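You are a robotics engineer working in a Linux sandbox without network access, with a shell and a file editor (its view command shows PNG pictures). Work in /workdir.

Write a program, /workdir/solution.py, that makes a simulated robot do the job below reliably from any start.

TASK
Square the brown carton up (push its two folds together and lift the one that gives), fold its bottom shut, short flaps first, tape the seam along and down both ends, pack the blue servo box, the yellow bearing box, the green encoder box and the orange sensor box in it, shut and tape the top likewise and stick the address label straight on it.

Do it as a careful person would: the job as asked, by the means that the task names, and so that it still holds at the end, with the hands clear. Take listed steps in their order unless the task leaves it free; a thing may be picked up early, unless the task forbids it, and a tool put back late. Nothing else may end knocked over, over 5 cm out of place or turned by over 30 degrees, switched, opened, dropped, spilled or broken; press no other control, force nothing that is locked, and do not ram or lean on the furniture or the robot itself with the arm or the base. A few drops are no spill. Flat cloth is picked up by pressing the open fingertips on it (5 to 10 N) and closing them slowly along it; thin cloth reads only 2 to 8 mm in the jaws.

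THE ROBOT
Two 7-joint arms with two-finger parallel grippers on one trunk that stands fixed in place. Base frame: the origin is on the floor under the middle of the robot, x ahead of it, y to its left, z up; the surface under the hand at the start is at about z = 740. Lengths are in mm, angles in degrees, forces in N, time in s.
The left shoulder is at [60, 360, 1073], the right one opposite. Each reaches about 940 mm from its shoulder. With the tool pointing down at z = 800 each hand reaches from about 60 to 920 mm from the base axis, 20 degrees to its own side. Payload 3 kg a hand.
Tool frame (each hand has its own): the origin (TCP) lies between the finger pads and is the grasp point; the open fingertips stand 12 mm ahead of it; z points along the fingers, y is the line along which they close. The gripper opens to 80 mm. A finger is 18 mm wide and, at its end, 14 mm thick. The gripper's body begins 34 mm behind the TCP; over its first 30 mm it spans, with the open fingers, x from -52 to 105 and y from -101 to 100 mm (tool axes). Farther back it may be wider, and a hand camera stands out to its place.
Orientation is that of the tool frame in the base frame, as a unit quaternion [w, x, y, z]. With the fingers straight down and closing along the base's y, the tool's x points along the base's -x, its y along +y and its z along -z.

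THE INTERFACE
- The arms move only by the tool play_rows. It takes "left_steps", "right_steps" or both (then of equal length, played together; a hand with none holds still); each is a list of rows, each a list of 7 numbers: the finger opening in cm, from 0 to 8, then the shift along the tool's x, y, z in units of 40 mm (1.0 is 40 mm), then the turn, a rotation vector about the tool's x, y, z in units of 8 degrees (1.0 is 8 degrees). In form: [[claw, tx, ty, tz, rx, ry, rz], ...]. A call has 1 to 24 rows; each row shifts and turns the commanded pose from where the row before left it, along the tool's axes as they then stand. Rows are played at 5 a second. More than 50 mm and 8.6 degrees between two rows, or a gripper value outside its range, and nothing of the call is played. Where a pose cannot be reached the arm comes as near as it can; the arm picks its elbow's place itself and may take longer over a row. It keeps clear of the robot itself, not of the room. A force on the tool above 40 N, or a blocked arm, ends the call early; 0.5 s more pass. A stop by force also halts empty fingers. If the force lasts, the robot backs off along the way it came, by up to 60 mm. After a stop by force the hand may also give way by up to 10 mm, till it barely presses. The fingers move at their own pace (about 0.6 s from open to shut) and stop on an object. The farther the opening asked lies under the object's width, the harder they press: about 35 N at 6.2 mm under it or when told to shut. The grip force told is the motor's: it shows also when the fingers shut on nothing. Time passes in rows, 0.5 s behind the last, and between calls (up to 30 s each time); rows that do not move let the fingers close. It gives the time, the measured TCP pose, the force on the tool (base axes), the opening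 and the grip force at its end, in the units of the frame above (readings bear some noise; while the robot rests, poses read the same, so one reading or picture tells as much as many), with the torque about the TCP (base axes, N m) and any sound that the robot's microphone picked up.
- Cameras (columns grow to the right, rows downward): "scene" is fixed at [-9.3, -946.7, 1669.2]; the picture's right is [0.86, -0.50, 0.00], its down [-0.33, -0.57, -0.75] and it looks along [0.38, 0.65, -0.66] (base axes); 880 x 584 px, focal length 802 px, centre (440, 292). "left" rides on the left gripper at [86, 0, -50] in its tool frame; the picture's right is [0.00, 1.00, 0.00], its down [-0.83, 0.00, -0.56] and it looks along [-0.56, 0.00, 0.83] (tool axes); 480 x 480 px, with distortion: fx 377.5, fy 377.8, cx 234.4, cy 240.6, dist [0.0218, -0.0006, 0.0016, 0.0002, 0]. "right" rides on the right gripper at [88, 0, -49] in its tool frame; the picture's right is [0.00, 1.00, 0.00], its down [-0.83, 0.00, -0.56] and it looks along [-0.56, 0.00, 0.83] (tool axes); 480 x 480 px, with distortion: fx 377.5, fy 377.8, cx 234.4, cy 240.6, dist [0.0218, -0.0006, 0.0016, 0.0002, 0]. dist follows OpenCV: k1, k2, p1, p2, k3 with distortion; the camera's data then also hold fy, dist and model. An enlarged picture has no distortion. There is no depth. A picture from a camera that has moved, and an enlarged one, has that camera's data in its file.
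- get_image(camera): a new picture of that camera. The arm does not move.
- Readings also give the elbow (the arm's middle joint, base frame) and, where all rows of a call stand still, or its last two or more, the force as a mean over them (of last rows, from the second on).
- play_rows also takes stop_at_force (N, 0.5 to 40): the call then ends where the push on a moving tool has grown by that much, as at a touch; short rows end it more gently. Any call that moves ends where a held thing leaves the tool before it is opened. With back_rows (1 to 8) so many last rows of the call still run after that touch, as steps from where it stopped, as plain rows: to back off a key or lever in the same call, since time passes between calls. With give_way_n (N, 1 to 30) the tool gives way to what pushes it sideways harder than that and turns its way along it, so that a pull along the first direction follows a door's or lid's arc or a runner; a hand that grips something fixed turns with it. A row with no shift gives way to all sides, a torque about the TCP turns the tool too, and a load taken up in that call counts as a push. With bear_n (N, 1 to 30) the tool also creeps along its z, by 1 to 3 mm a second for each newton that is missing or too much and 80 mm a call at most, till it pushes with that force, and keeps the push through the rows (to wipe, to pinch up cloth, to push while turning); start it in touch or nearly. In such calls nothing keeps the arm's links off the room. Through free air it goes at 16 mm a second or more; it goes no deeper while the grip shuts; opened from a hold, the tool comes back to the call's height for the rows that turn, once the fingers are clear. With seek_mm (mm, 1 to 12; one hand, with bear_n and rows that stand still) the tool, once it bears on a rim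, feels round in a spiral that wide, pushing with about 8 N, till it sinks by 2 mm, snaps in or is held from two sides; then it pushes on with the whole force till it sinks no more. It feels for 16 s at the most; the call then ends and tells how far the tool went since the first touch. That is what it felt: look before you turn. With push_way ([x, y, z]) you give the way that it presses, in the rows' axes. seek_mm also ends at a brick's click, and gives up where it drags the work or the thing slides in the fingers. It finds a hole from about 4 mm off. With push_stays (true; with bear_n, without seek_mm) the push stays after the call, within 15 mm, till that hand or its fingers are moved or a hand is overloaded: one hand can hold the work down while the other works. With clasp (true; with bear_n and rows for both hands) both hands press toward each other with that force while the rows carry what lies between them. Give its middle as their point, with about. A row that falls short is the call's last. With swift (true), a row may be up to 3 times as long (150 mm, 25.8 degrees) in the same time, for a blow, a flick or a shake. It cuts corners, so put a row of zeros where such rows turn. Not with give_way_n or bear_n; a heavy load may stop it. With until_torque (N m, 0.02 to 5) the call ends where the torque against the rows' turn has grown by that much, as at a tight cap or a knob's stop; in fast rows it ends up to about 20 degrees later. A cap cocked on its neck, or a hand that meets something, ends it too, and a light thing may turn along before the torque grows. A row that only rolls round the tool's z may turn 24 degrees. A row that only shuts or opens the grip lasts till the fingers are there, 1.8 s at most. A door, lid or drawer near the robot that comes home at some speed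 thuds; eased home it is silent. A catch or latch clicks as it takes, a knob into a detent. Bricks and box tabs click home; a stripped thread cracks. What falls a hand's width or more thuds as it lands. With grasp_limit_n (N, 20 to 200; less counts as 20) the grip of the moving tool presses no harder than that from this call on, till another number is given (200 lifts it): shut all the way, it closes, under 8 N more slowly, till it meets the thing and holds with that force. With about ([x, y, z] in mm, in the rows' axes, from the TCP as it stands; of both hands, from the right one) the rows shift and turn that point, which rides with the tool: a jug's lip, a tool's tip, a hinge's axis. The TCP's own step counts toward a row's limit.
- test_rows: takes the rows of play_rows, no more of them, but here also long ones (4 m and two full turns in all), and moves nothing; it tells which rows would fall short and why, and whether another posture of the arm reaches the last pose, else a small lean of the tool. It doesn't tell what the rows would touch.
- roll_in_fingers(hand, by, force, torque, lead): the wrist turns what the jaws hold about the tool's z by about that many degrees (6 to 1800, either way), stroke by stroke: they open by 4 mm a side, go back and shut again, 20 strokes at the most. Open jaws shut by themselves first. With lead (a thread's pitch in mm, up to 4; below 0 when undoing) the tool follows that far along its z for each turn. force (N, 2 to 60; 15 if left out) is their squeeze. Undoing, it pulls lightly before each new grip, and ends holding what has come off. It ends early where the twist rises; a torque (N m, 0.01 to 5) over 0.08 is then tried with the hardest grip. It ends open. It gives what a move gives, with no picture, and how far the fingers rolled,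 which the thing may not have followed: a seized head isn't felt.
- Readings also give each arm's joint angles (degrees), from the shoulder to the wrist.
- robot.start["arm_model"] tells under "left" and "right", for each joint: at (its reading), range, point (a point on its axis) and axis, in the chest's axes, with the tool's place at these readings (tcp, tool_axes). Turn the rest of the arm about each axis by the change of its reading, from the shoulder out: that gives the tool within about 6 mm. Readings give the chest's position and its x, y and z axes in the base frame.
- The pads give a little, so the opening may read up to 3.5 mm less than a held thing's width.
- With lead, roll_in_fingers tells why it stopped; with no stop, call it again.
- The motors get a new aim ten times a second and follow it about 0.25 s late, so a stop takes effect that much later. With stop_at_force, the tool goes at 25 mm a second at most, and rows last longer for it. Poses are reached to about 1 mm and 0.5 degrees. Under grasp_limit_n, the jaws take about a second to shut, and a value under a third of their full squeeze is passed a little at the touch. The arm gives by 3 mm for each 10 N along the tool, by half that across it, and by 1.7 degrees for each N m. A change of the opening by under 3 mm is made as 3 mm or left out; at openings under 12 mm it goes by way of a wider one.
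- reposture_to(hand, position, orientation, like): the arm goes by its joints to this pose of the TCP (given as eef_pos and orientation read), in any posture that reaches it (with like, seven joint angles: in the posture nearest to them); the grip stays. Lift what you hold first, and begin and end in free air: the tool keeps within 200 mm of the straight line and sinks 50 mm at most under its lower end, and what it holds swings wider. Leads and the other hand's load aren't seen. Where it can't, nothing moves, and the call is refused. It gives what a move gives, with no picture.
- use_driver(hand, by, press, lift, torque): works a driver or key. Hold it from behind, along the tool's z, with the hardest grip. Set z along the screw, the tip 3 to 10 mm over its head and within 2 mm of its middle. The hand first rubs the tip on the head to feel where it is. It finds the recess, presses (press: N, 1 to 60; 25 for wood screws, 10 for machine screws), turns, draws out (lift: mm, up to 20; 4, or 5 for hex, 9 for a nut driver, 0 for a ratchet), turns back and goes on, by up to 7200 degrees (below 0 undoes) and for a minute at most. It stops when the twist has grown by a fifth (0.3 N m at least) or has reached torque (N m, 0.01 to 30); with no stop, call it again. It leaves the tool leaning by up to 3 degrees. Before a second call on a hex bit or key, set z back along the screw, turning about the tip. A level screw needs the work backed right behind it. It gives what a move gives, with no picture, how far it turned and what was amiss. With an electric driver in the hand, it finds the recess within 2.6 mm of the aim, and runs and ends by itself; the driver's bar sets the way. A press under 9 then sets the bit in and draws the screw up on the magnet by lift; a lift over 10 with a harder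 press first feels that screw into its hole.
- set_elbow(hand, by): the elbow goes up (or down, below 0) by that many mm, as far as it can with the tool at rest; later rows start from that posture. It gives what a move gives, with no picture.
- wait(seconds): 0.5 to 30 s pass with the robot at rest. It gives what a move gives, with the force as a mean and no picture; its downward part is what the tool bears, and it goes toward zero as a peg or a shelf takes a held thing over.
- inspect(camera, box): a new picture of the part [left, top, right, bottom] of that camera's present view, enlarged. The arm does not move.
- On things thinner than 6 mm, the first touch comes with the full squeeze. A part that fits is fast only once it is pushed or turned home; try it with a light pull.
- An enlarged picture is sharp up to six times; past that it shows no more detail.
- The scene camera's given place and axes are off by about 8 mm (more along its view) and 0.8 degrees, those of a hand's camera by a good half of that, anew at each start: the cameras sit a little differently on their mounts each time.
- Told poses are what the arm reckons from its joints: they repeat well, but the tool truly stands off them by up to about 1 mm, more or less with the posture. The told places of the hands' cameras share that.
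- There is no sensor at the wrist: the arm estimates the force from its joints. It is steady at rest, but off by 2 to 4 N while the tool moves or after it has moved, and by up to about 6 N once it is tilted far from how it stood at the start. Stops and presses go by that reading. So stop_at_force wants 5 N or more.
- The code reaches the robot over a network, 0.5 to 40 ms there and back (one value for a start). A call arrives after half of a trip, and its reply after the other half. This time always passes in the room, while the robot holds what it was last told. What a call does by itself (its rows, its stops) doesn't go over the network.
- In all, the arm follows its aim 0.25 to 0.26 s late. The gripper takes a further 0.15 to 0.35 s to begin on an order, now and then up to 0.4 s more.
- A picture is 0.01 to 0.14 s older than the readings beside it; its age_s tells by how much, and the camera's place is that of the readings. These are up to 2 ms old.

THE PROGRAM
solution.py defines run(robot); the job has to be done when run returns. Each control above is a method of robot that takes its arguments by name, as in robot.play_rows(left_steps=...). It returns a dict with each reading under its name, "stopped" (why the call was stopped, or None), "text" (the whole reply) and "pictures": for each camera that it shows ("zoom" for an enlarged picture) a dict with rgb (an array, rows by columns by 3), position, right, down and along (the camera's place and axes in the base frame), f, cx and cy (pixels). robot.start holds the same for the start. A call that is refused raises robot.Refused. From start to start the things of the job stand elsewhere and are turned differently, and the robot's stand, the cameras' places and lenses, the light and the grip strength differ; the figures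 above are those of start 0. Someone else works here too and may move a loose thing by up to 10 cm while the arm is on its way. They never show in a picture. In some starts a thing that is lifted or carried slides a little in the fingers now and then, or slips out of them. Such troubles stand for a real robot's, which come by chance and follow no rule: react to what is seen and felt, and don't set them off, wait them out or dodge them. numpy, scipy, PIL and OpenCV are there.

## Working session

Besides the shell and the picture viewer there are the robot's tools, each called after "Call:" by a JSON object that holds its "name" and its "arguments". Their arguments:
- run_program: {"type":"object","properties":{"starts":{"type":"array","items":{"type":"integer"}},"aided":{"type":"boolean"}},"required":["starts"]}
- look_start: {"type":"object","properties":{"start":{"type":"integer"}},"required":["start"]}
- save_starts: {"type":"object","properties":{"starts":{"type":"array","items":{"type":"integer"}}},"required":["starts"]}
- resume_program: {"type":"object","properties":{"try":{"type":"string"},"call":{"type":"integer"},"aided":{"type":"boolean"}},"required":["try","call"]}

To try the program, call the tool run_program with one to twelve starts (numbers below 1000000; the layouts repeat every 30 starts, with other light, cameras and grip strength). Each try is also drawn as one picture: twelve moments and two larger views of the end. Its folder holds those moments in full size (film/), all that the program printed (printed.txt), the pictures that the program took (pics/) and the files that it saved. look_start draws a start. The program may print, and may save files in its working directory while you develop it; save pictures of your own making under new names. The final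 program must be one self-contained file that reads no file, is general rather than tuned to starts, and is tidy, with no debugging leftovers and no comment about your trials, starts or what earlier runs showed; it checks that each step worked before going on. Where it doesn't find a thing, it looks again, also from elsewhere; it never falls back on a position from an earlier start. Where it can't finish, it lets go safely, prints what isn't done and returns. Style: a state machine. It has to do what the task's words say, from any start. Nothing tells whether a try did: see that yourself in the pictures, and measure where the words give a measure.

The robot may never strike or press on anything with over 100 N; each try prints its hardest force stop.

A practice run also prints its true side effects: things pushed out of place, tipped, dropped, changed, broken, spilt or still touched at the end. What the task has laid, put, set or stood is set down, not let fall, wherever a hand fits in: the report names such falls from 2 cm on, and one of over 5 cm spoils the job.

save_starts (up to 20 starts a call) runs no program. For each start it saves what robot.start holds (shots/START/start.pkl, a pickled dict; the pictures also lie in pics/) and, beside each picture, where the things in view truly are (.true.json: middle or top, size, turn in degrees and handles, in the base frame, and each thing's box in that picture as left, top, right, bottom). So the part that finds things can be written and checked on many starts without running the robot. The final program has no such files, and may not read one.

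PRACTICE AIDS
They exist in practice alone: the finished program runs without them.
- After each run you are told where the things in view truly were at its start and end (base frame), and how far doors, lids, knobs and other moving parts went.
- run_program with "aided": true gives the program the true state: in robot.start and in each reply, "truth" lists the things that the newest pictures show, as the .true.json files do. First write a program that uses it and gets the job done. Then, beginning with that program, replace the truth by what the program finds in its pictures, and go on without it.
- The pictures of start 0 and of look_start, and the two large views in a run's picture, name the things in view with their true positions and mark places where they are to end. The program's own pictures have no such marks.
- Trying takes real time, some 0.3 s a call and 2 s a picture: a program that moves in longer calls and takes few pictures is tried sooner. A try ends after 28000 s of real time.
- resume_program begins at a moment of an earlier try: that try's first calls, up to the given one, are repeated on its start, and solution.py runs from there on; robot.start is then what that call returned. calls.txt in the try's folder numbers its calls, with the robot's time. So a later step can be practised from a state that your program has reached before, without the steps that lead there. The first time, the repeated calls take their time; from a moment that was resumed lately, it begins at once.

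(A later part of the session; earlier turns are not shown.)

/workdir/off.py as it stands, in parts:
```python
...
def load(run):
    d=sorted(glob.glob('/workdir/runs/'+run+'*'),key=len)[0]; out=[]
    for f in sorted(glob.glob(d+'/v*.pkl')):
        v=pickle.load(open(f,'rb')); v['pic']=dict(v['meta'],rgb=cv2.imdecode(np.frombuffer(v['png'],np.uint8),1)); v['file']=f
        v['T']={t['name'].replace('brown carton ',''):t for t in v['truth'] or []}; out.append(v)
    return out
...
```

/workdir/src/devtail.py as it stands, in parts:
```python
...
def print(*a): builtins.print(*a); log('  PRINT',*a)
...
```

```bash
cd /workdir && sed -i 's/^best_solid=lambda o,seeds.*/best_solid=lambda o,seeds,*a,**k:seeds[0]\nevidence=lambda *a:(1,1)/' dryrun.py && cat dry.py | head -60 && python3 - <<'E'
import json,glob,pickle
L={}
for s in range(30):
    T={}
    for f in glob.glob(f'/workdir/shots/{s}/pics/*.true.json'):
        for t in json.load(open(f))['things']: T[t['name']]=t
    L[s]=T
    g=lambda n:(T[n]['centre'][:2],T[n]['yaw']) if n in T else None
    print(s,g('label feeder'),g('picking board'),g('red tape gun'),g('carton leaflet'))
pickle.dump(L,open('/workdir/layouts.pkl','wb'))
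E
```

```text
# offline stand-in for the robot: kinematics only
import kin, pickle, sys, numpy as np
from scipy.spatial.transform import Rotation as Rot
from kin import fk,LO,HI
PAR=dict(w=np.ones(7),scale=300,lim=0.0,pull=0.0,damp=1e-4,ref=None)
def step_ik(h,p,R,q):
    for k in range(12):
        p1,R1,P,A=fk(h,q); e=np.r_[(p-p1)/PAR['scale'],Rot.from_matrix(R@R1.T).as_rotvec()]
        if k and np.linalg.norm(e)<1e-4: break
        J=np.r_[np.cross(A,p1-P).T/PAR['scale'],A.T]; W=np.diag(1/PAR['w'])
        Ji=W@J.T@np.linalg.inv(J@W@J.T+PAR['damp']*np.eye(6)); dq=Ji@e
        if k==0:
            g=-((q-(LO+HI)/2)/((HI-LO)/2))**PAR.get('pow',1)*PAR['lim']-np.radians(q-(PAR['ref'] if PAR['ref'] is not None else kin.HOME[h]))*PAR['pull']
            dq+=(np.eye(7)-Ji@J)@g
        dq*=min(1,.3/np.abs(dq).max()); q=np.clip(q+np.degrees(dq),LO,HI)
    return q
def near_ik(h,p,R,like):
    best=None; rng=np.random.default_rng(0); like=np.array(like,float)
    for t in range(6):
        q=np.clip(like+(t>0)*rng.normal(0,1,7)*[20,20,20,10,80,30,60],LO+2,HI-2)
        for k in range(150):
            p1,R1,P,A=fk(h,q); e=np.r_[(p-p1)/300,Rot.from_matrix(R@R1.T).as_rotvec()]
            J=np.r_[np.cross(A,p1-P).T/300,A.T]; Ji=J.T@np.linalg.inv(J@J.T+1e-4*np.eye(6))
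            dq=Ji@e+(k<140)*(np.eye(7)-Ji@J)@np.radians(like-q)*.2; dq*=min(1,.3/np.abs(dq).max()); q=np.clip(q+np.degrees(dq),LO,HI)
            if np.abs(dq).max()<1e-4: break
        if np.linalg.norm(e)<5e-3 and (best is None or np.linalg.norm(q-like)<np.linalg.norm(best-like)-.5): best=q
        if t==0 and best is not None and np.linalg.norm(best-like)<60: break
    return best
class Dry:
    class Refused(Exception): pass
    def __init__(s,start=1):
        st=pickle.load(open(f'/workdir/shots/{start}/start.pkl','rb')); s.q={h:np.array(st[h+'_joint angles'],float) for h in('left','right')}
        s.cmd={h:fk(h,s.q[h])[:2] for h in s.q}; s.t=0; s.held=0; s.op={h:80 for h in s.q}; s.trace=[]; s.start=s.reply(); s.start['arm_model']=st['arm_model']; s.start['chest position']=st['chest position']
    def reply(s):
        r=dict(clock=s.t,stopped=None)
        for h in s.q:
            p,R=fk(h,s.q[h])[:2]; x,y,z,w=Rot.from_matrix(R).as_quat()
            r.update({h+'_eef_pos':p,h+'_orientation':[w,x,y,z],h+'_wrist_force':[0,0,0],h+'_wrist_torque':[0,0,0],h+'_opening':s.op[h],h+'_joint angles':s.q[h].copy()})
        return r
    def note(s): s.trace.append({h:s.q[h].copy() for h in s.q})
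    def play_rows(s,**k):
        rows={h:k[h+'_steps'] for h in s.q if h+'_steps' in k}
        for i in range(len(next(iter(rows.values())))):
            for h in rows:
                r=np.array(rows[h][i]); p,R=s.cmd[h]; s.op[h]=r[0]*10 or s.held
                for f in (.5,1):
                    p2,R2=p+R@r[1:4]*40*f,R@Rot.from_rotvec(np.radians(r[4:]*8*f)).as_matrix(); s.q[h]=step_ik(h,p2,R2,s.q[h])
                s.cmd[h]=(p2,R2)
            s.t+=.2; s.note()
        s.t+=.5; return s.reply()
    def reposture_to(s,hand,position,orientation,like):
        w,x,y,z=orientation; p,R=np.array(position),Rot.from_quat([x,y,z,w]).as_matrix(); q=near_ik(hand,p,R,like)
        if q is None: raise s.Refused('no posture')
        q0=s.q[hand]; n=int(np.abs(q-q0).max()/8)+1
        for i in range(1,n+1): s.q[hand]=q0+(q-q0)*i/n; s.note()
        s.cmd[hand]=(p,R); s.t+=1+n*.15; return s.reply()
    def wait(s,seconds): s.t+=seconds; return s.reply()
    def set_elbow(s,hand,by):
        for k in range(200):
            q=s.q[hand]; p,R,P,A=fk(hand,q); J=np.r_[np.cross(A,p-P).T/300,A.T]; n=np.linalg.svd(J)[2][-1]
0 ([600.0, 149.0], -76.0) ([391.0, 143.0], -107.0) ([435.0, -515.0], -2.0) ([782.0, -169.0], -86.0)
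1 ([623.0, 104.0], -78.0) None ([425.0, -512.0], 3.0) ([759.0, -204.0], -88.0)
2 ([603.0, 100.0], -100.0) ([383.0, 141.0], -94.0) None ([753.0, -222.0], -101.0)
3 ([578.0, 112.0], -97.0) None None None
4 ([591.0, 103.0], -112.0) ([379.0, 129.0], -83.0) None None
5 None None None ([733.0, -203.0], -94.0)
6 ([573.0, 119.0], -106.0) None ([436.0, -563.0], 21.0) ([770.0, -220.0], -83.0)
7 ([610.0, 131.0], -68.0) None ([439.0, -541.0], 16.0) ([737.0, -201.0], -96.0)
8 ([590.0, 105.0], -107.0) None None ([757.0, -229.0], -80.0)
9 ([602.0, 136.0], -76.0) ([396.0, 134.0], -86.0) None ([721.0, -183.0], -98.0)
10 ([581.0, 144.0], -93.0) None None ([766.0, -191.0], -91.0)
11 ([616.0, 110.0], -105.0) ([384.0, 159.0], -99.0) None ([771.0, -208.0], -94.0)
12 ([585.0, 136.0], -80.0) ([377.0, 108.0], -87.0) None ([741.0, -187.0], -88.0)
13 ([589.0, 125.0], -73.0) ([385.0, 144.0], -97.0) None ([725.0, -206.0], -74.0)
14 ([619.0, 130.0], -78.0) ([397.0, 140.0], -95.0) None ([758.0, -180.0], -88.0)
15 ([584.0, 143.0], -79.0) None None ([743.0, -173.0], -73.0)
16 ([566.0, 81.0], -80.0) ([376.0, 107.0], -91.0) None None
17 ([613.0, 95.0], -83.0) None None None
18 ([597.0, 134.0], -59.0) None None ([732.0, -191.0], -84.0)
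19 ([628.0, 130.0], -98.0) None None None
20 ([585.0, 122.0], -123.0) ([385.0, 145.0], -87.0) ([453.0, -515.0], -8.0) ([758.0, -236.0], -85.0)
21 ([624.0, 135.0], -91.0) None None ([741.0, -174.0], -77.0)
22 ([570.0, 97.0], -93.0) ([387.0, 145.0], -84.0) None ([773.0, -215.0], -92.0)
23 ([563.0, 111.0], -96.0) None ([458.0, -512.0], 3.0) ([745.0, -212.0], -89.0)
24 ([605.0, 126.0], -101.0) ([376.0, 131.0], -80.0) None ([794.0, -182.0], -88.0)
25 ([620.0, 112.0], -85.0) ([397.0, 131.0], -104.0) None ([788.0, -193.0], -96.0)
26 ([627.0, 133.0], -76.0) ([389.0, 112.0], -77.0) None ([735.0, -181.0], -80.0)
27 ([588.0, 127.0], -87.0) None None ([720.0, -189.0], -85.0)
28 ([577.0, 109.0], -100.0) None None None
29 ([593.0, 100.0], -77.0) None None ([756.0, -238.0], -101.0)
```

```bash
cd /workdir && ls && wc -l src/*.py && cat src/core.py
```

```text
__pycache__
base0.py
cal
cal_old
cam.py
cl.py
cs.py
cs2.py
cv.py
cz.py
dev.py
dry.py
dry_extra.py
dryrun.py
ec.py
ecs.py
es.py
exp.py
f.png
k1.py
k2.py
k3.py
k4.py
k5.py
k6.py
k7.py
k8.py
k9.py
kin.py
last.sh
layouts.pkl
lc.sh
lg.sh
lim.py
lm.sh
ls.sh
m.png
m0.png
m1.png
m2.png
m3.png
mk.sh
mont.py
off.py
old
pics
rs.py
runs
shots
solution.py
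sq.py
src
st.py
start0
t1.py
t10.py
t11.py
t12.py
t13.py
t14.py
t15.py
t2.py
t3.py
t4.py
t5.py
t6.py
t7.py
t8.py
t9.py
tab.py
tab.txt
tab2.py
tab3.py
  235 src/core.py
   52 src/devhead.py
  100 src/devtail.py
   10 src/exp.py
  655 src/job.py
  463 src/sight.py
 1515 total
"""Squares up a carton, tapes its bottom, packs four boxes, tapes its top and labels it.

Lengths are in mm and angles in degrees, in the robot's base frame. A pose is a pair of a
position and a rotation matrix; a waypoint is a pose, with an opening of the jaws or without.
"""
import itertools
import math
from collections import Counter
from dataclasses import dataclass, replace

import cv2
import numpy as np
from scipy.ndimage import maximum_filter
from scipy.optimize import least_squares
from scipy.spatial.transform import Rotation

HANDS = ("left", "right")
SIGN = {"left": 1, "right": -1}
X, Y, Z = np.eye(3)
TABLE = 740.0


class Trouble(Exception):
    """A step did not go as it should."""


# ---------------------------------------------------------------- geometry

def vec(*parts):
    return np.array(parts, float)


def unit(v):
    return np.asarray(v, float) / np.linalg.norm(v)


def sind(angle):
    return math.sin(math.radians(angle))


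def cosd(angle):
    return math.cos(math.radians(angle))


def way(heading):
    """The level unit vector of a heading."""
    return vec(cosd(heading), sind(heading), 0)


def heading_of(v):
    return math.degrees(math.atan2(v[1], v[0]))


def wrap(angle, period=360):
    return (angle + period / 2) % period - period / 2


def at_height(p, z):
    return vec(p[0], p[1], z)


def rot(axis, angle):
    return Rotation.from_rotvec(unit(axis) * math.radians(angle)).as_matrix()


def turn_between(a, b):
    """The rotation vector from orientation a to b, in the axes of a."""
    return np.degrees(Rotation.from_matrix(a.T @ b).as_rotvec())


def frame(z, x):
    """The orientation with this z axis whose x axis lies nearest to x."""
    z = unit(z)
    x = unit(x - z * (x @ z))
    return np.column_stack([x, np.cross(z, x), z])


def down(yaw):
    """Fingers straight down, the camera looking out toward this heading."""
    return frame(-Z, -way(yaw))


def tilted(side, tilt):
    """Fingers down, the camera on this side, the fingers swung toward that side by tilt."""
    return frame(side * sind(tilt) - Z * cosd(tilt), side)


def placed(point, orientation, tool_point):
    """The pose that brings a point of the tool onto a point of the room."""
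    return point - orientation @ tool_point, orientation


TIP = vec(0, 0, 12)
TIP_CAMERA_EDGE = vec(9, 0, 12)
TIP_FAR_EDGE = vec(-9, 0, 12)
CAMERA_SEAT = vec(87, 0, -50)
CAMERA_AXES = np.column_stack([[0, 1, 0], unit([-0.83, 0, -0.56]), unit([-0.56, 0, 0.83])])


def hand_outline(opening):
    """Points on the fingers and on the underside of the hand, in the tool's axes."""
    half = min(opening, 80) / 2
    fingers = [(x, s * (half + out), z) for x in (-9, 9) for s in (-1, 1) for out, z in ((0, 12), (14, 12), (20, -15))]
    body = [(x, y, -34) for x in (-20, 20) for y in range(-100, 101, 20)]
    block = [(-52, y, z) for y in (-25, 0, 25) for z in (-46, -70, -95)]
    return np.array(fingers + body + block, float)


def looking(eye, target, yaw=None):
    """The pose whose camera is at eye and sees the target clear of the fingers."""
    along = unit(target - eye)
    ahead = along * vec(1, 1, 0) if yaw is None else way(yaw)
    lower = unit(ahead - along * (ahead @ along))
    camera = np.column_stack([np.cross(lower, along), lower, along]) @ rot(X, -9)
    return placed(eye, camera @ CAMERA_AXES.T, CAMERA_SEAT)


# ---------------------------------------------------------------- arms

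class Arms:
    """Moves the hands by poses, and raises Trouble where a move doesn't come off."""

    def __init__(self, robot):
        self.robot = robot
        self.reply = robot.start
        self.model, self.chest = robot.start["arm_model"], vec(*robot.start["chest position"])
        self.aim = {hand: self.pose(hand) for hand in HANDS}
        self.jaws = {hand: min(80, self.opening(hand)) for hand in HANDS}

    def pose(self, hand):
        w, x, y, z = self.reply[hand + "_orientation"]
        return vec(*self.reply[hand + "_eef_pos"]), Rotation.from_quat([x, y, z, w]).as_matrix()

    def force(self, hand):
        return vec(*self.reply[hand + "_wrist_force"])

    def opening(self, hand):
        return float(self.reply[hand + "_opening"])

    def rows(self, paths, step, turn):
        """Cuts the hands' waypoints into rows that keep pace with each other."""
        rows = {hand: [] for hand in paths}
        for waypoints in zip(*paths.values()):
            legs = {}
            for hand, (p, r, *jaws) in zip(paths, waypoints):
                p0, r0 = self.aim[hand]
                legs[hand] = (p - p0, turn_between(r0, r), r0)
                self.aim[hand] = (p, r)
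                self.jaws[hand] = min(80, jaws[0]) if jaws else self.jaws[hand]
            count = math.ceil(max(max(np.linalg.norm(shift) / step, np.linalg.norm(swing) / turn, 0.1)
                                  for shift, swing, _ in legs.values()) - 1e-6)
            for hand, (shift, swing, r) in legs.items():
                each = Rotation.from_rotvec(np.radians(swing) / count).as_matrix()
                for _ in range(count):
                    rows[hand].append([self.jaws[hand] / 10, *(r.T @ shift / count / 40), *(swing / count / 8)])
                    r = r @ each
        return rows

    def play(self, paths, step=45, turn=8, rest=0, **options):
        """Moves the hands through their waypoints. Tells whether stop_at_force met something."""
        rows = self.rows(paths, step, turn)
        for hand in paths:
            rows[hand] += [[self.jaws[hand] / 10, 0, 0, 0, 0, 0, 0]] * rest
        for first in range(0, len(rows[hand]), 24):
            steps = {h + "_steps": np.array(rows[h][first:first + 24], float).tolist() for h in paths}
            self.reply = self.robot.play_rows(**steps, **options)
            short = [f"{key}: {text}" for key, text in self.reply.items() if "out of reach" in key]
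            stopped = self.reply["stopped"]
            if stopped or short:
                for h in paths:
                    self.aim[h] = self.pose(h)
                if short:
                    raise Trouble(short[0])
                if "stop_at_force" in options and "force" in stopped:
                    return True
                raise Trouble(stopped)
        return False

    def go(self, hand, *waypoints, **options):
        return self.play({hand: waypoints}, **options)

    def both(self, waypoint_of, stations, **options):
        """Moves both hands through waypoint_of(hand, *station) for each station."""
        return self.play({h: [waypoint_of(h, *s) for s in stations] for h in HANDS}, **options)

    def shift(self, hand, by, **options):
        p, r = self.aim[hand]
        return self.go(hand, (p + by, r), **options)

    def trim(self):
        """Counts on from where the hands really stand. For free air, before a move that has to be exact."""
        for hand in HANDS:
            self.aim[hand] = (self.pose(hand)[0], self.aim[hand][1])

    def grip(self, hand, opening, limit=200):
        self.jaws[hand] = min(80, opening)
        row = [self.jaws[hand] / 10, 0, 0, 0, 0, 0, 0]
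        self.reply = self.robot.play_rows(**{hand + "_steps": [row]}, grasp_limit_n=limit)
        return self.opening(hand)

    def wait(self, seconds):
        self.reply = self.robot.wait(seconds=seconds)

    def posture(self, hand, pose, like=None):
        """The joint angles for a pose that lie nearest to like; without it, those with the elbow up."""
        arm = self.model[hand]
        low, high = np.array(arm["range"], float).T
        if like is None:
            bearing = heading_of(pose[0] - 200 * pose[1][:, 2] - self.chest - arm["point"][1])
            twist = SIGN[hand] * (heading_of(-pose[1][:, 0]) - bearing)
            like = [-SIGN[hand] * bearing, 0, 0, 135, 0, 60, wrap(twist + 45) - 45]

        def misses(angles):
            p, r = vec(*arm["tcp"]), np.array(arm["tool_axes"]).T
            for point, axis, turn in list(zip(arm["point"], arm["axis"], angles - arm["at"]))[::-1]:
                p, r = point + rot(axis, turn) @ (p - point), rot(axis, turn) @ r
            return np.r_[self.chest + p - pose[0], 5 * turn_between(r, pose[1]), 0.1 * (angles - like)]

        return least_squares(misses, np.clip(like, low + 6, high - 6), bounds=(low + 5, high - 5), x_scale=20).x

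    def settle(self, hand, pose, like=None):
        """Goes by the joints to a pose in free air."""
        x, y, z, w = Rotation.from_matrix(pose[1]).as_quat().tolist()
        try:
            self.reply = self.robot.reposture_to(hand=hand, position=pose[0].tolist(), orientation=[w, x, y, z],
                                                 like=self.posture(hand, pose, like).tolist())
        except self.robot.Refused as refusal:
            raise Trouble(str(refusal)) from None
        self.aim[hand] = self.pose(hand) if self.reply["stopped"] else pose[:2]
        if self.reply["stopped"]:
            raise Trouble(self.reply["stopped"])

    def picture(self, hand):
        return self.robot.get_image(camera=hand)["pictures"][hand]
```

```bash
cd /workdir && sed -n 1,420p src/job.py
```

```text
# ---------------------------------------------------------------- the job

FLAT_STATION = (440, -210, -90)    # places for the carton where both arms have room: x, y and heading
BOTTOM_STATION = (440, -213, 90)
TAPE_STATION = (440, -200, 40)
PACK_STATION = (440, -205, 0)
PARK = {"left": (vec(400, 560, 1120), down(0)), "right": (vec(430, -520, 1120), down(0))}
GUN_GRIP = (vec(52.5, 0, 0), tilted(-X, -10))    # the hand's pose in the gun's axes
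BOX_TILT, BOX_DEPTH = 35, 4                      # so held, a box goes to the carton's floor with the hand clear of the walls
SHUT = 85                                        # a short flap that rests higher would jam the long ones
LABEL_SIDE = -53                                 # from the seam to the label's middle


class Job:
    """A state machine. Each state is a method that names the next one; "survey" checks on the carton between the steps."""

    TRIES = 5

    def __init__(self, robot):
        self.arms = Arms(robot)
        self.lenses = {hand: () for hand in HANDS}
        self.carton = self.last_seen = Carton("lying", *FLAT_STATION, shear=2)
        self.taped = []
        self.packed = {}
        self.blocked = []
        self.holding = None
        self.label = self.gun_home = self.box = None

    def run(self, state="calibrate"):
        visits = Counter()
        while state != "done":
            visits[state, len(self.taped), len(self.packed)] += state != "survey"
            if visits[state, len(self.taped), len(self.packed)] > self.TRIES:
                print(f"Gave up at '{state}'. Not done: {self.undone()}.")
                break
            state = self.step(state)
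        for _ in range(self.TRIES):
            state = self.step("recover")
            if state in ("return_gun", "return_box"):
                self.step(state)
            elif self.step("withdraw") == "done":
                break

    def step(self, state):
        try:
            return getattr(self, state)()
        except Trouble as trouble:
            print(f"{state}: {trouble}")
            if "left the tool" in str(trouble):
                self.holding = None
            return "recover"

    def undone(self):
        steps = ["shutting and taping the bottom"] * ("bottom up" not in self.taped)
        steps += [f"packing the {name} box" for name in BOX_SIZES if name not in self.packed]
        steps += ["shutting and taping the top"] * ("upright" not in self.taped)
        return ", ".join(steps + ["the label"])

    def recover(self):
        """Lifts the hands clear. A thing that is still in the fingers is dealt with first."""
        self.arms.wait(1.5)
        if self.holding != "label" and self.arms.opening("right") < 10:
            self.holding = None
        for hand in sorted(HANDS, key=lambda hand: -self.arms.aim[hand][0][2]):
            (p, r), empty = self.arms.aim[hand], not (hand == "right" and self.holding)
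            if empty:
                self.arms.grip(hand, self.arms.opening(hand) + 12)
                p = p - r[:, 2] * 15
            clear = min(p[2] + 110, 1150) if self.holding == "gun" and not empty else 1040
            if p[2] < clear:
                self.arms.go(hand, (p, r), (at_height(p, clear), r), step=15)
            if empty:
                self.arms.settle(hand, PARK[hand])
        return {"gun": "return_gun", "box": "return_box", "label": "stick_label", None: "survey"}[self.holding]

    def withdraw(self):
        for hand in HANDS:
            self.arms.settle(hand, PARK[hand])
        return "done"

    # ------------------------------------------------------------ looking

    def view(self, hand):
        return View(self.arms.picture(hand), *self.lenses[hand])

    def aim_camera(self, hand, eye, target, yaw=None):
        pose = looking(eye, target, yaw)
        self.arms.settle(hand, pose)
        self.arms.go(hand, (*pose, 80), rest=1 if self.arms.jaws[hand] > 60 else 5)

    def look(self, hand, eye, target, yaw=None):
        self.aim_camera(hand, eye, target, yaw)
        return self.view(hand)

    def look_closely(self, thing):
        """Makes sure that a thing is still under the right hand. Someone may have moved it while the arm was on its way."""
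        outlines = [Outlines(self.view("right"))]
        here, around = (evidence(outlines, best_solid(outlines, [thing], swing, reach, least=-1).shape())[1]
                        for swing, reach in ((4, 9), (9, 45)))
        if here < max(LIKELY, around - 0.2):
            raise Trouble("it is no longer where it was seen")

    def calibrate(self):
        """Finds how the hands' cameras sit and what colour cast they have, and where the label's feeder stands."""
        self.arms.both(lambda hand: (at_height(self.arms.aim[hand][0] - X * 30, 1100), down(0)), [()])
        self.arms.both(PARK.get, [()])
        spot, views = vec(440, 120, 770), []
        for hand in HANDS:
            s = SIGN[hand]
            for eye, yaw in ((vec(400, 120, 1120), 0), (vec(470, 120 + s * 110, 1080), -80 * s),
                             (vec(290, 120 + s * 40, 1030), -10 * s), (vec(470, 120 - s * 60, 1150), 70 * s)):
                self.arms.go(hand, looking(eye, spot, yaw), rest=1)
                views.append((hand, self.view(hand)))
            self.arms.go(hand, PARK[hand])
        mounts, agreeing = mount_errors(views, FEEDER_TOP)
        self.lenses = {hand: (mounts[hand], colour_gains([v for h, v in views if h == hand])) for hand in HANDS}
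        self.label = find_label([view for _, view in views[::2]], at_height(spot, FEEDER_TOP), 300)
        return "survey" if agreeing > 15 and self.label else "calibrate"

    def see_carton(self):
        """Looks at the carton from both sides; if need be again from elsewhere, and for it in any stance."""
        guesses = [self.carton] + [self.last_seen] * (self.last_seen != self.carton)
        for ahead, aside, up in ((-70, 290, 0), (60, 260, 90), (-130, 230, 120)):
            middle = self.carton.centre
            eye = at_height(middle, max(1160, middle[2] + 350) + up)
            for hand in sorted(HANDS, key=lambda hand: SIGN[hand] * (self.arms.aim[hand][0] - middle)[1]):
                self.aim_camera(hand, eye + vec(ahead, aside, 0) * SIGN[hand], middle)
            seen = find_carton([self.view(hand) for hand in HANDS], guesses)
            if seen:
                self.carton = self.last_seen = seen
                return seen
            guesses = [replace(self.carton, stance="lying", heading=-90, shear=shear) for shear in (2, 30, 60, 90)]
            guesses += [replace(self.carton, stance=stance, heading=heading, shear=90)
                        for stance in ("bottom up", "on end", "upright") for heading in (0, 60, 120)]
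        raise Trouble("the carton is not to be seen")

    def survey(self):
        """Looks at the carton, and names the step that it needs next."""
        carton = self.see_carton()
        short, long = min(carton.flaps[:2]), carton.flaps[2:]
        if carton.stance == "lying":
            if carton.shear > 83:
                return "stand_bottom_up"
            return "square" if carton.shear > 8 or carton.near(FLAT_STATION, 12, 5) else "slide_flat"
        if carton.stance == "upright" and "upright" in self.taped:
            return "check_label"
        if carton.stance == "on end" or carton.stance in self.taped:
            return "swing" if carton.stance == "bottom up" and not carton.near(PACK_STATION, 40, 15) else "stand_upright"
        if carton.stance == "upright" and len(self.packed) < len(BOX_SIZES):
            return "count_boxes" if max(long) < -42 else "spread_long_flaps"
        if min(long) > 36:
            return "check_tape" if min(long) > 80 else self.before_taping()
        if carton.stance == "bottom up" and short < SHUT:
            return "fold_both_short_flaps"
        if abs(carton.flaps[3 if carton.stance == "bottom up" else 0]) < 10 and not carton.near(TAPE_STATION, 12, 4):
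            return "steer"
        return "fold_short_flap" if short < SHUT else "fold_long_flaps"

    def before_taping(self):
        return "take_gun" if self.carton.near(TAPE_STATION, 22, 8) else "swing"

    # ------------------------------------------------------------ squaring up

    def slide_flat(self):
        """Drags the flat carton under the fingertips of both hands to where both hands have room."""
        def pressing(hand, done, lift=0):
            now = self.carton.toward(FLAT_STATION, done)
            ahead, left, up = (-120, 0, 6.5) if hand == "left" else (120, 35, 9.5)
            point = at_height(now.point(ahead, left, 0), TABLE + up + lift)
            return (*placed(point, tilted(way(now.heading) * -SIGN[hand], 6), TIP_FAR_EDGE), 0)

        self.arms.both(pressing, [(0, 200), (0, 45)])
        self.arms.both(pressing, [(0, 12)], step=15)
        self.arms.both(pressing, [(0,)], step=2.5)
        self.arms.both(pressing, [(done,) for done in np.linspace(0, 1, 7)], step=10, turn=3, rest=1)
        self.arms.both(pressing, [(1, 100)])
        self.carton = self.carton.toward(FLAT_STATION)
        return "survey"

    def square(self):
        """Squeezes the folds till the right one lifts, and bends the walls past square so that they stay."""
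        arms, carton, u = self.arms, self.carton, way(self.carton.heading)

        def travel(shear):
            """The left fingers' lean and travel, and the left fold's: the hand's body nudges the rising wall."""
            lean, slide = np.interp(shear, [50, 75], [0, 14]), np.interp(shear, [20, 70], [0, 95])
            nudge = max(43 * cosd(lean) - z * sind(lean) - (z * cosd(lean) + 43 * sind(lean)) * cosd(shear) / sind(shear)
                        for z in (69, 107))
            return lean, slide, slide + max(nudge, 0)

        first = max(carton.shear, 2)
        origin = at_height(carton.centre, TABLE) - u * (110 + 80 * cosd(first) + travel(first)[2])

        def pushing(hand, shear, gap=None, lift=0):
            lean, slide, fold = travel(shear)
            squeeze = np.interp(shear, [8, 20, 40], [19, 10, 5]) if gap is None else -gap
            if hand == "left":
                point = origin + u * (slide + 0.6 * squeeze) + Z * (2.5 + 20 * sind(lean) + lift)
                return (*placed(point, tilted(-u, -lean), TIP_FAR_EDGE), 60)
            point = origin + u * (220 + fold + 160 * cosd(shear) - 0.4 * squeeze) + Z * (6.4 + 160 * sind(shear) + lift)
            return (*placed(point, tilted(u, np.interp(shear, [30, 90], [8, 48])), vec(-9, 0, 2)), 60)

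        arms.settle("right", pushing("right", first, 25, 250), [-30, 0, 30, 150, 60, 40, -120])
        arms.both(pushing, [(first, 25, 70)])
        arms.both(pushing, [(first, 25, 12)], step=20)
        arms.trim()
        arms.both(pushing, [(first, 5)], step=6)
        arms.both(pushing, [(first,)], step=10, rest=1)
        for shears in ((4, 6, 8, 12, 20), (30, 40, 50, 60, 70, 80, 90, 97)):
            if shears[-1] > first:
                arms.both(pushing, [(s,) for s in shears if s > first], step=10, turn=4, rest=1)
            if np.linalg.norm(arms.force("right")) > 22:
                arms.both(pushing, [(s,) for s in shears[::-1]] + [(first, 25)], step=10)
                raise Trouble("the fold did not give")
        p, r = arms.aim["left"]
        arms.go("left", (p - u * 30 + Z * 10, r), (p - u * 90 + Z * 170, r), (vec(450, 130, 1050), r))
        p, r = arms.aim["right"]

        def arc(shear):
            return p + 160 * (u * (cosd(shear) - cosd(101)) + Z * (sind(shear) - sind(101))), r

        arms.go("right", *map(arc, (110, 120, 128, 134, 137)), step=12, rest=2)
        arms.wait(8)
        arms.go("right", *map(arc, (128, 120, 110, 100, 93)), step=12, rest=1)
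        arms.shift("right", u * 15 + Z * 60)
        x, y, _ = origin + u * (110 + travel(97)[2])
        self.carton = replace(carton, x=x, y=y, shear=90)
        return "survey"

    # ------------------------------------------------------------ moving the carton

    def clasp_and_turn(self, goal, axes, contact, turn, hands, height):
        """Takes the carton between the fingertips of both hands, lifts it, turns it and sets it down.

        axes: the heading from the right hand to the left one, at the start and at the end.
        contact: how far ahead of the carton's middle and above it the fingertips press.
        turn: about the line between the hands; above 0, the top goes away from the robot.
        hands: half their distance, their tilts, their roll at the start and their opening.
        height: that of the carton's middle, by how much of the turn is done.
        """
        arms, start = self.arms, self.carton
        half, tilts, roll, opening = hands

        def clasping(hand, done, z, gap=0):
            axis = way(axes[0] + (axes[1] - axes[0]) * done)
            inward, swing, tilt = -SIGN[hand] * axis, rot(axis, turn * done), tilts[HANDS.index(hand)]
            middle = at_height(start.centre + (goal.centre - start.centre) * done, z)
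            middle += swing @ (np.cross(axis, Z) * contact[0] + Z * contact[1])
            r = swing @ rot(axis, roll) @ frame(inward * cosd(tilt) - Z * sind(tilt), Z)
            return (*placed(middle - inward * (half + gap), r, TIP_CAMERA_EDGE), opening)

        z0, z1 = start.centre[2], goal.centre[2]
        for hand in HANDS:
            like = [15, 5, 20, 135, 115, 70, roll + 20] if hand == "left" else [-20, 10, -10, 130, 60, 110, roll + 20]
            arms.settle(hand, clasping(hand, 0, z0 + 190, 50), like)
        arms.both(clasping, [(0, z0 + 60, 25), (0, z0, 14)])
        arms.both(clasping, [(0, z0)], step=6, rest=2)
        self.carton = goal
        try:
            arms.both(clasping, [(done, height(done)) for done in np.linspace(0, 1, 13)], step=10, turn=3)
        except Trouble:
            arms.both(lambda hand: (arms.aim[hand][0] - Z * 45, arms.aim[hand][1]), [()], step=3, stop_at_force=5)
            raise
        arms.both(clasping, [(1, z1)], step=5, rest=2)
        arms.both(clasping, [(1, z1, 11)], step=5, rest=1)
        arms.both(clasping, [(1, z1 + 40, 13), (1, z1 + 150, 60)])

    def stand_bottom_up(self):
        self.clasp_and_turn(Carton("bottom up", *BOTTOM_STATION), (self.carton.heading + 180, 90), (-22, 48), 90,
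                            (109.5, (0, 0), -15, 26), lambda done: np.interp(done, [0, 0.08, 0.92, 1], [853, 910, 910, 900]))
        return "survey"

    def stand_upright(self):
        """Turns the carton over in two quarter turns, by way of its end."""
        x, y, heading = PACK_STATION
        axes = (self.carton.heading + 90, heading + 90)
        if self.carton.stance == "bottom up":
            self.clasp_and_turn(Carton("on end", x - 10, y, heading), axes, (28, 15), -90, (78.5, (11, 0), 65, 50),
                                lambda done: TABLE + 12 + 131 * cosd(90 * done) + 114 * sind(90 * done))
        else:
            self.clasp_and_turn(Carton("upright", x, y, heading), axes, (35, 25), -90, (78.5, (10, 10), 70, 30),
                                lambda done: TABLE + 12 + 114 * cosd(90 * done) + 53 * sind(90 * done))
        return "survey"

    def swing(self):
        """Slides the shut carton round between the fingertips of both hands, to where it is taped or turned over."""
        station = PACK_STATION if self.carton.stance in self.taped else TAPE_STATION

        def caging(hand, done, gap=0, lift=0):
            now = self.carton.toward(station, done)
            point = now.point(0, SIGN[hand] * (SIDE + 2 + gap), LID - 22 + lift)
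            return (*placed(point, tilted(way(now.heading + 90) * SIGN[hand], -22), TIP_FAR_EDGE), 70)

        self.arms.both(caging, [(0, 15, 100), (0, 12, 20)])
        self.arms.both(caging, [(0, 8), (0,)], step=6)
        self.arms.both(caging, [(done,) for done in np.linspace(0, 1, 9)], step=9, turn=3, rest=1)
        self.arms.both(caging, [(1, 12), (1, 20, 100)], step=15)
        self.carton = self.carton.toward(station)
        return "survey"

    def steer(self):
        """Slides the carton to the taping place by a flap that still stands straight."""
        side, radius, rim = (-90, SIDE, LONG_HINGE + 81) if self.carton.stance == "bottom up" else (0, END, SHORT_HINGE + 80)

        def pinching(done, lift=0):
            now = self.carton.toward(TAPE_STATION, done)
            return now.centre + way(now.heading + side) * radius + Z * (rim - 14 + lift), down(now.heading + side + 90)

        self.arms.go("right", (*pinching(0, 60), 50))
        self.arms.go("right", pinching(0), step=20)
        self.arms.grip("right", 0)
        self.arms.go("right", *map(pinching, np.linspace(0, 1, 8)), step=9, turn=3, rest=2)
        self.arms.grip("right", 50)
        self.arms.shift("right", Z * 70)
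        self.carton = self.carton.toward(TAPE_STATION)
        return "survey"

    # ------------------------------------------------------------ flaps

    def fold_both_short_flaps(self):
        """Bends the short flaps well past shut, so that they spring back no further than that.

        The empty carton would slide from one hand, so both push, each with its inner finger.
        """
        carton = self.carton

        def pushing(hand, inward, up):
            return carton.point(SIGN[hand] * (164 - inward), 0, SHORT_HINGE + 12 + up), down(carton.heading - 90), 80

        self.arms.both(pushing, [(-30, 120), (-15, 50)])
        self.arms.both(pushing, [(10, 48), (28, 30), (34, 4), (32, -14), (27, -30)], step=10, rest=1)
        self.arms.wait(6)
        self.arms.both(pushing, [(28, -10), (25, 10), (10, 30), (-10, 50)], step=10)
        self.arms.both(pushing, [(-20, 110)])
        self.carton = carton.with_flap(0, 88).with_flap(1, 88)
        return "survey"

    def fold_short_flap(self):
        """The same for one short flap of the packed carton."""
        carton, r = self.carton, tilted(way(self.carton.heading + 90), 10)
        which = 0 if carton.flaps[0] < SHUT else 1

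        def pushing(inward, up):
            return (*placed(carton.point((1, -1)[which] * (END - inward), 0, SHORT_HINGE + up), r, TIP_FAR_EDGE), 0)

        self.arms.settle("right", PARK["right"])
        self.arms.go("left", pushing(-35, 140), pushing(-25, 72))
        path = [(-14, 72), (5, 70), (28, 58), (46, 32), (54, 4), (52, -15), (38, -38)]
        self.arms.go("left", *[pushing(*point) for point in path], step=10, rest=1)
        self.arms.wait(5)
        self.arms.go("left", *[pushing(*point) for point in ((49, -24), (56, -8), (58, 10))], step=12)
        self.arms.go("left", pushing(58, 140))
        self.carton = carton.with_flap(which, 88)
        return "survey"

    def fold_long_flaps(self):
        """Presses both long flaps shut for a while; they spring back about half way."""
        carton, lean = self.carton, 22

        def pushing(hand, radius, angle, gap=2, back=0):
            out = way(carton.heading + 90) * SIGN[hand]

            def ray(a):
                return Z * cosd(a) - out * sind(a)

            reach = ray(angle) * radius if angle >= -lean else ray(angle) * 81 - ray(-lean) * (81 - radius)
            point = carton.point(0, SIDE * SIGN[hand], LONG_HINGE) + reach + gap * ray(angle - 90) + back * ray(-lean)
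            return (*placed(point, tilted(out, -lean), TIP_FAR_EDGE if angle < 68 else TIP_CAMERA_EDGE), 70)

        first = min(carton.flaps[2:]) - 16
        self.arms.both(pushing, [(62, first, 2, 100)])
        self.arms.both(pushing, [(62, first)], step=20)
        angles = [a for a in (-55, -40, -22, 0, 15, 30, 45, 60, 75) if a > first + 6]
        self.arms.both(pushing, [(np.interp(a, [0, 60, 75], [62, 48, 34]), a) for a in angles], step=10)
        self.arms.both(pushing, [(30, 90), (30, 90, -4)], step=3, rest=1)
        self.arms.wait(4)
        self.arms.both(pushing, [(35, 70), (50, 45), (60, 20, 10), (60, 0, 20, 80)], step=15)
        self.carton = replace(carton, flaps=(88, 88, 50, 50))
        return "survey"

    def spread_long_flaps(self):
        """Bends the long flaps outward, which makes room for a hand in the carton."""
        carton = self.carton

        def pushing(hand, radius, angle, gap=1.5):
            out = way(carton.heading + 90) * SIGN[hand]
            point = carton.point(0, SIGN[hand] * (SIDE + radius * sind(angle) - gap * cosd(angle)),
                                 LONG_HINGE + radius * cosd(angle) + gap * sind(angle))
            return (*placed(point, tilted(out, -15), TIP_CAMERA_EDGE if angle < 50 else TIP_FAR_EDGE), 70)

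        self.arms.both(pushing, [(140, 0, 16), (60, 0, 16)])
        self.arms.both(pushing, [(60, angle) for angle in (0, 15, 30, 45, 60, 75, 92)], step=10, rest=1)
        self.arms.wait(3)
        self.arms.both(pushing, [(60, 65), (60, 40), (70, 20, 10), (130, 0, 0)], step=15)
        self.carton = replace(carton, flaps=(0, 0, -52, -52))
        return "survey"

    # ------------------------------------------------------------ taping

    @staticmethod
    def at_gun(gun, pitch=0, lift=0):
        """The hand's pose on a gun that is tipped up on its nose by pitch."""
        nose, axes = gun.centre + gun.axes @ GUN_NOSE + Z * lift, gun.axes @ rot(Y, pitch)
        return nose + axes @ (GUN_GRIP[0] - GUN_NOSE), axes @ GUN_GRIP[1]

    def see_gun(self, spot):
        """Looks at a spot with the hand turned both ways, which cancels what is left of the camera's error."""
        return find_gun([self.look("right", spot - way(yaw) * 60 + Z * 370, spot, yaw) for yaw in (100, -80)])

    def take_gun(self):
        """Tips the gun up on its nose before lifting it: held flat, it would droop in the jaws."""
        spots = (vec(435, -535, 770), vec(435, -430, 770), vec(520, -640, 770))
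        gun = next(filter(None, map(self.see_gun, spots)), None)
        if gun is None:
            raise Trouble("the tape gun is not to be seen")
        self.arms.settle("right", self.at_gun(gun, 0, 220), [-45, 0, 35, 150, 60, 40, -70])
        self.arms.go("right", self.at_gun(gun, 0, 50), rest=1)
        self.look_closely(gun)
        self.arms.go("right", (*self.at_gun(gun, 0, 40), 42))
```

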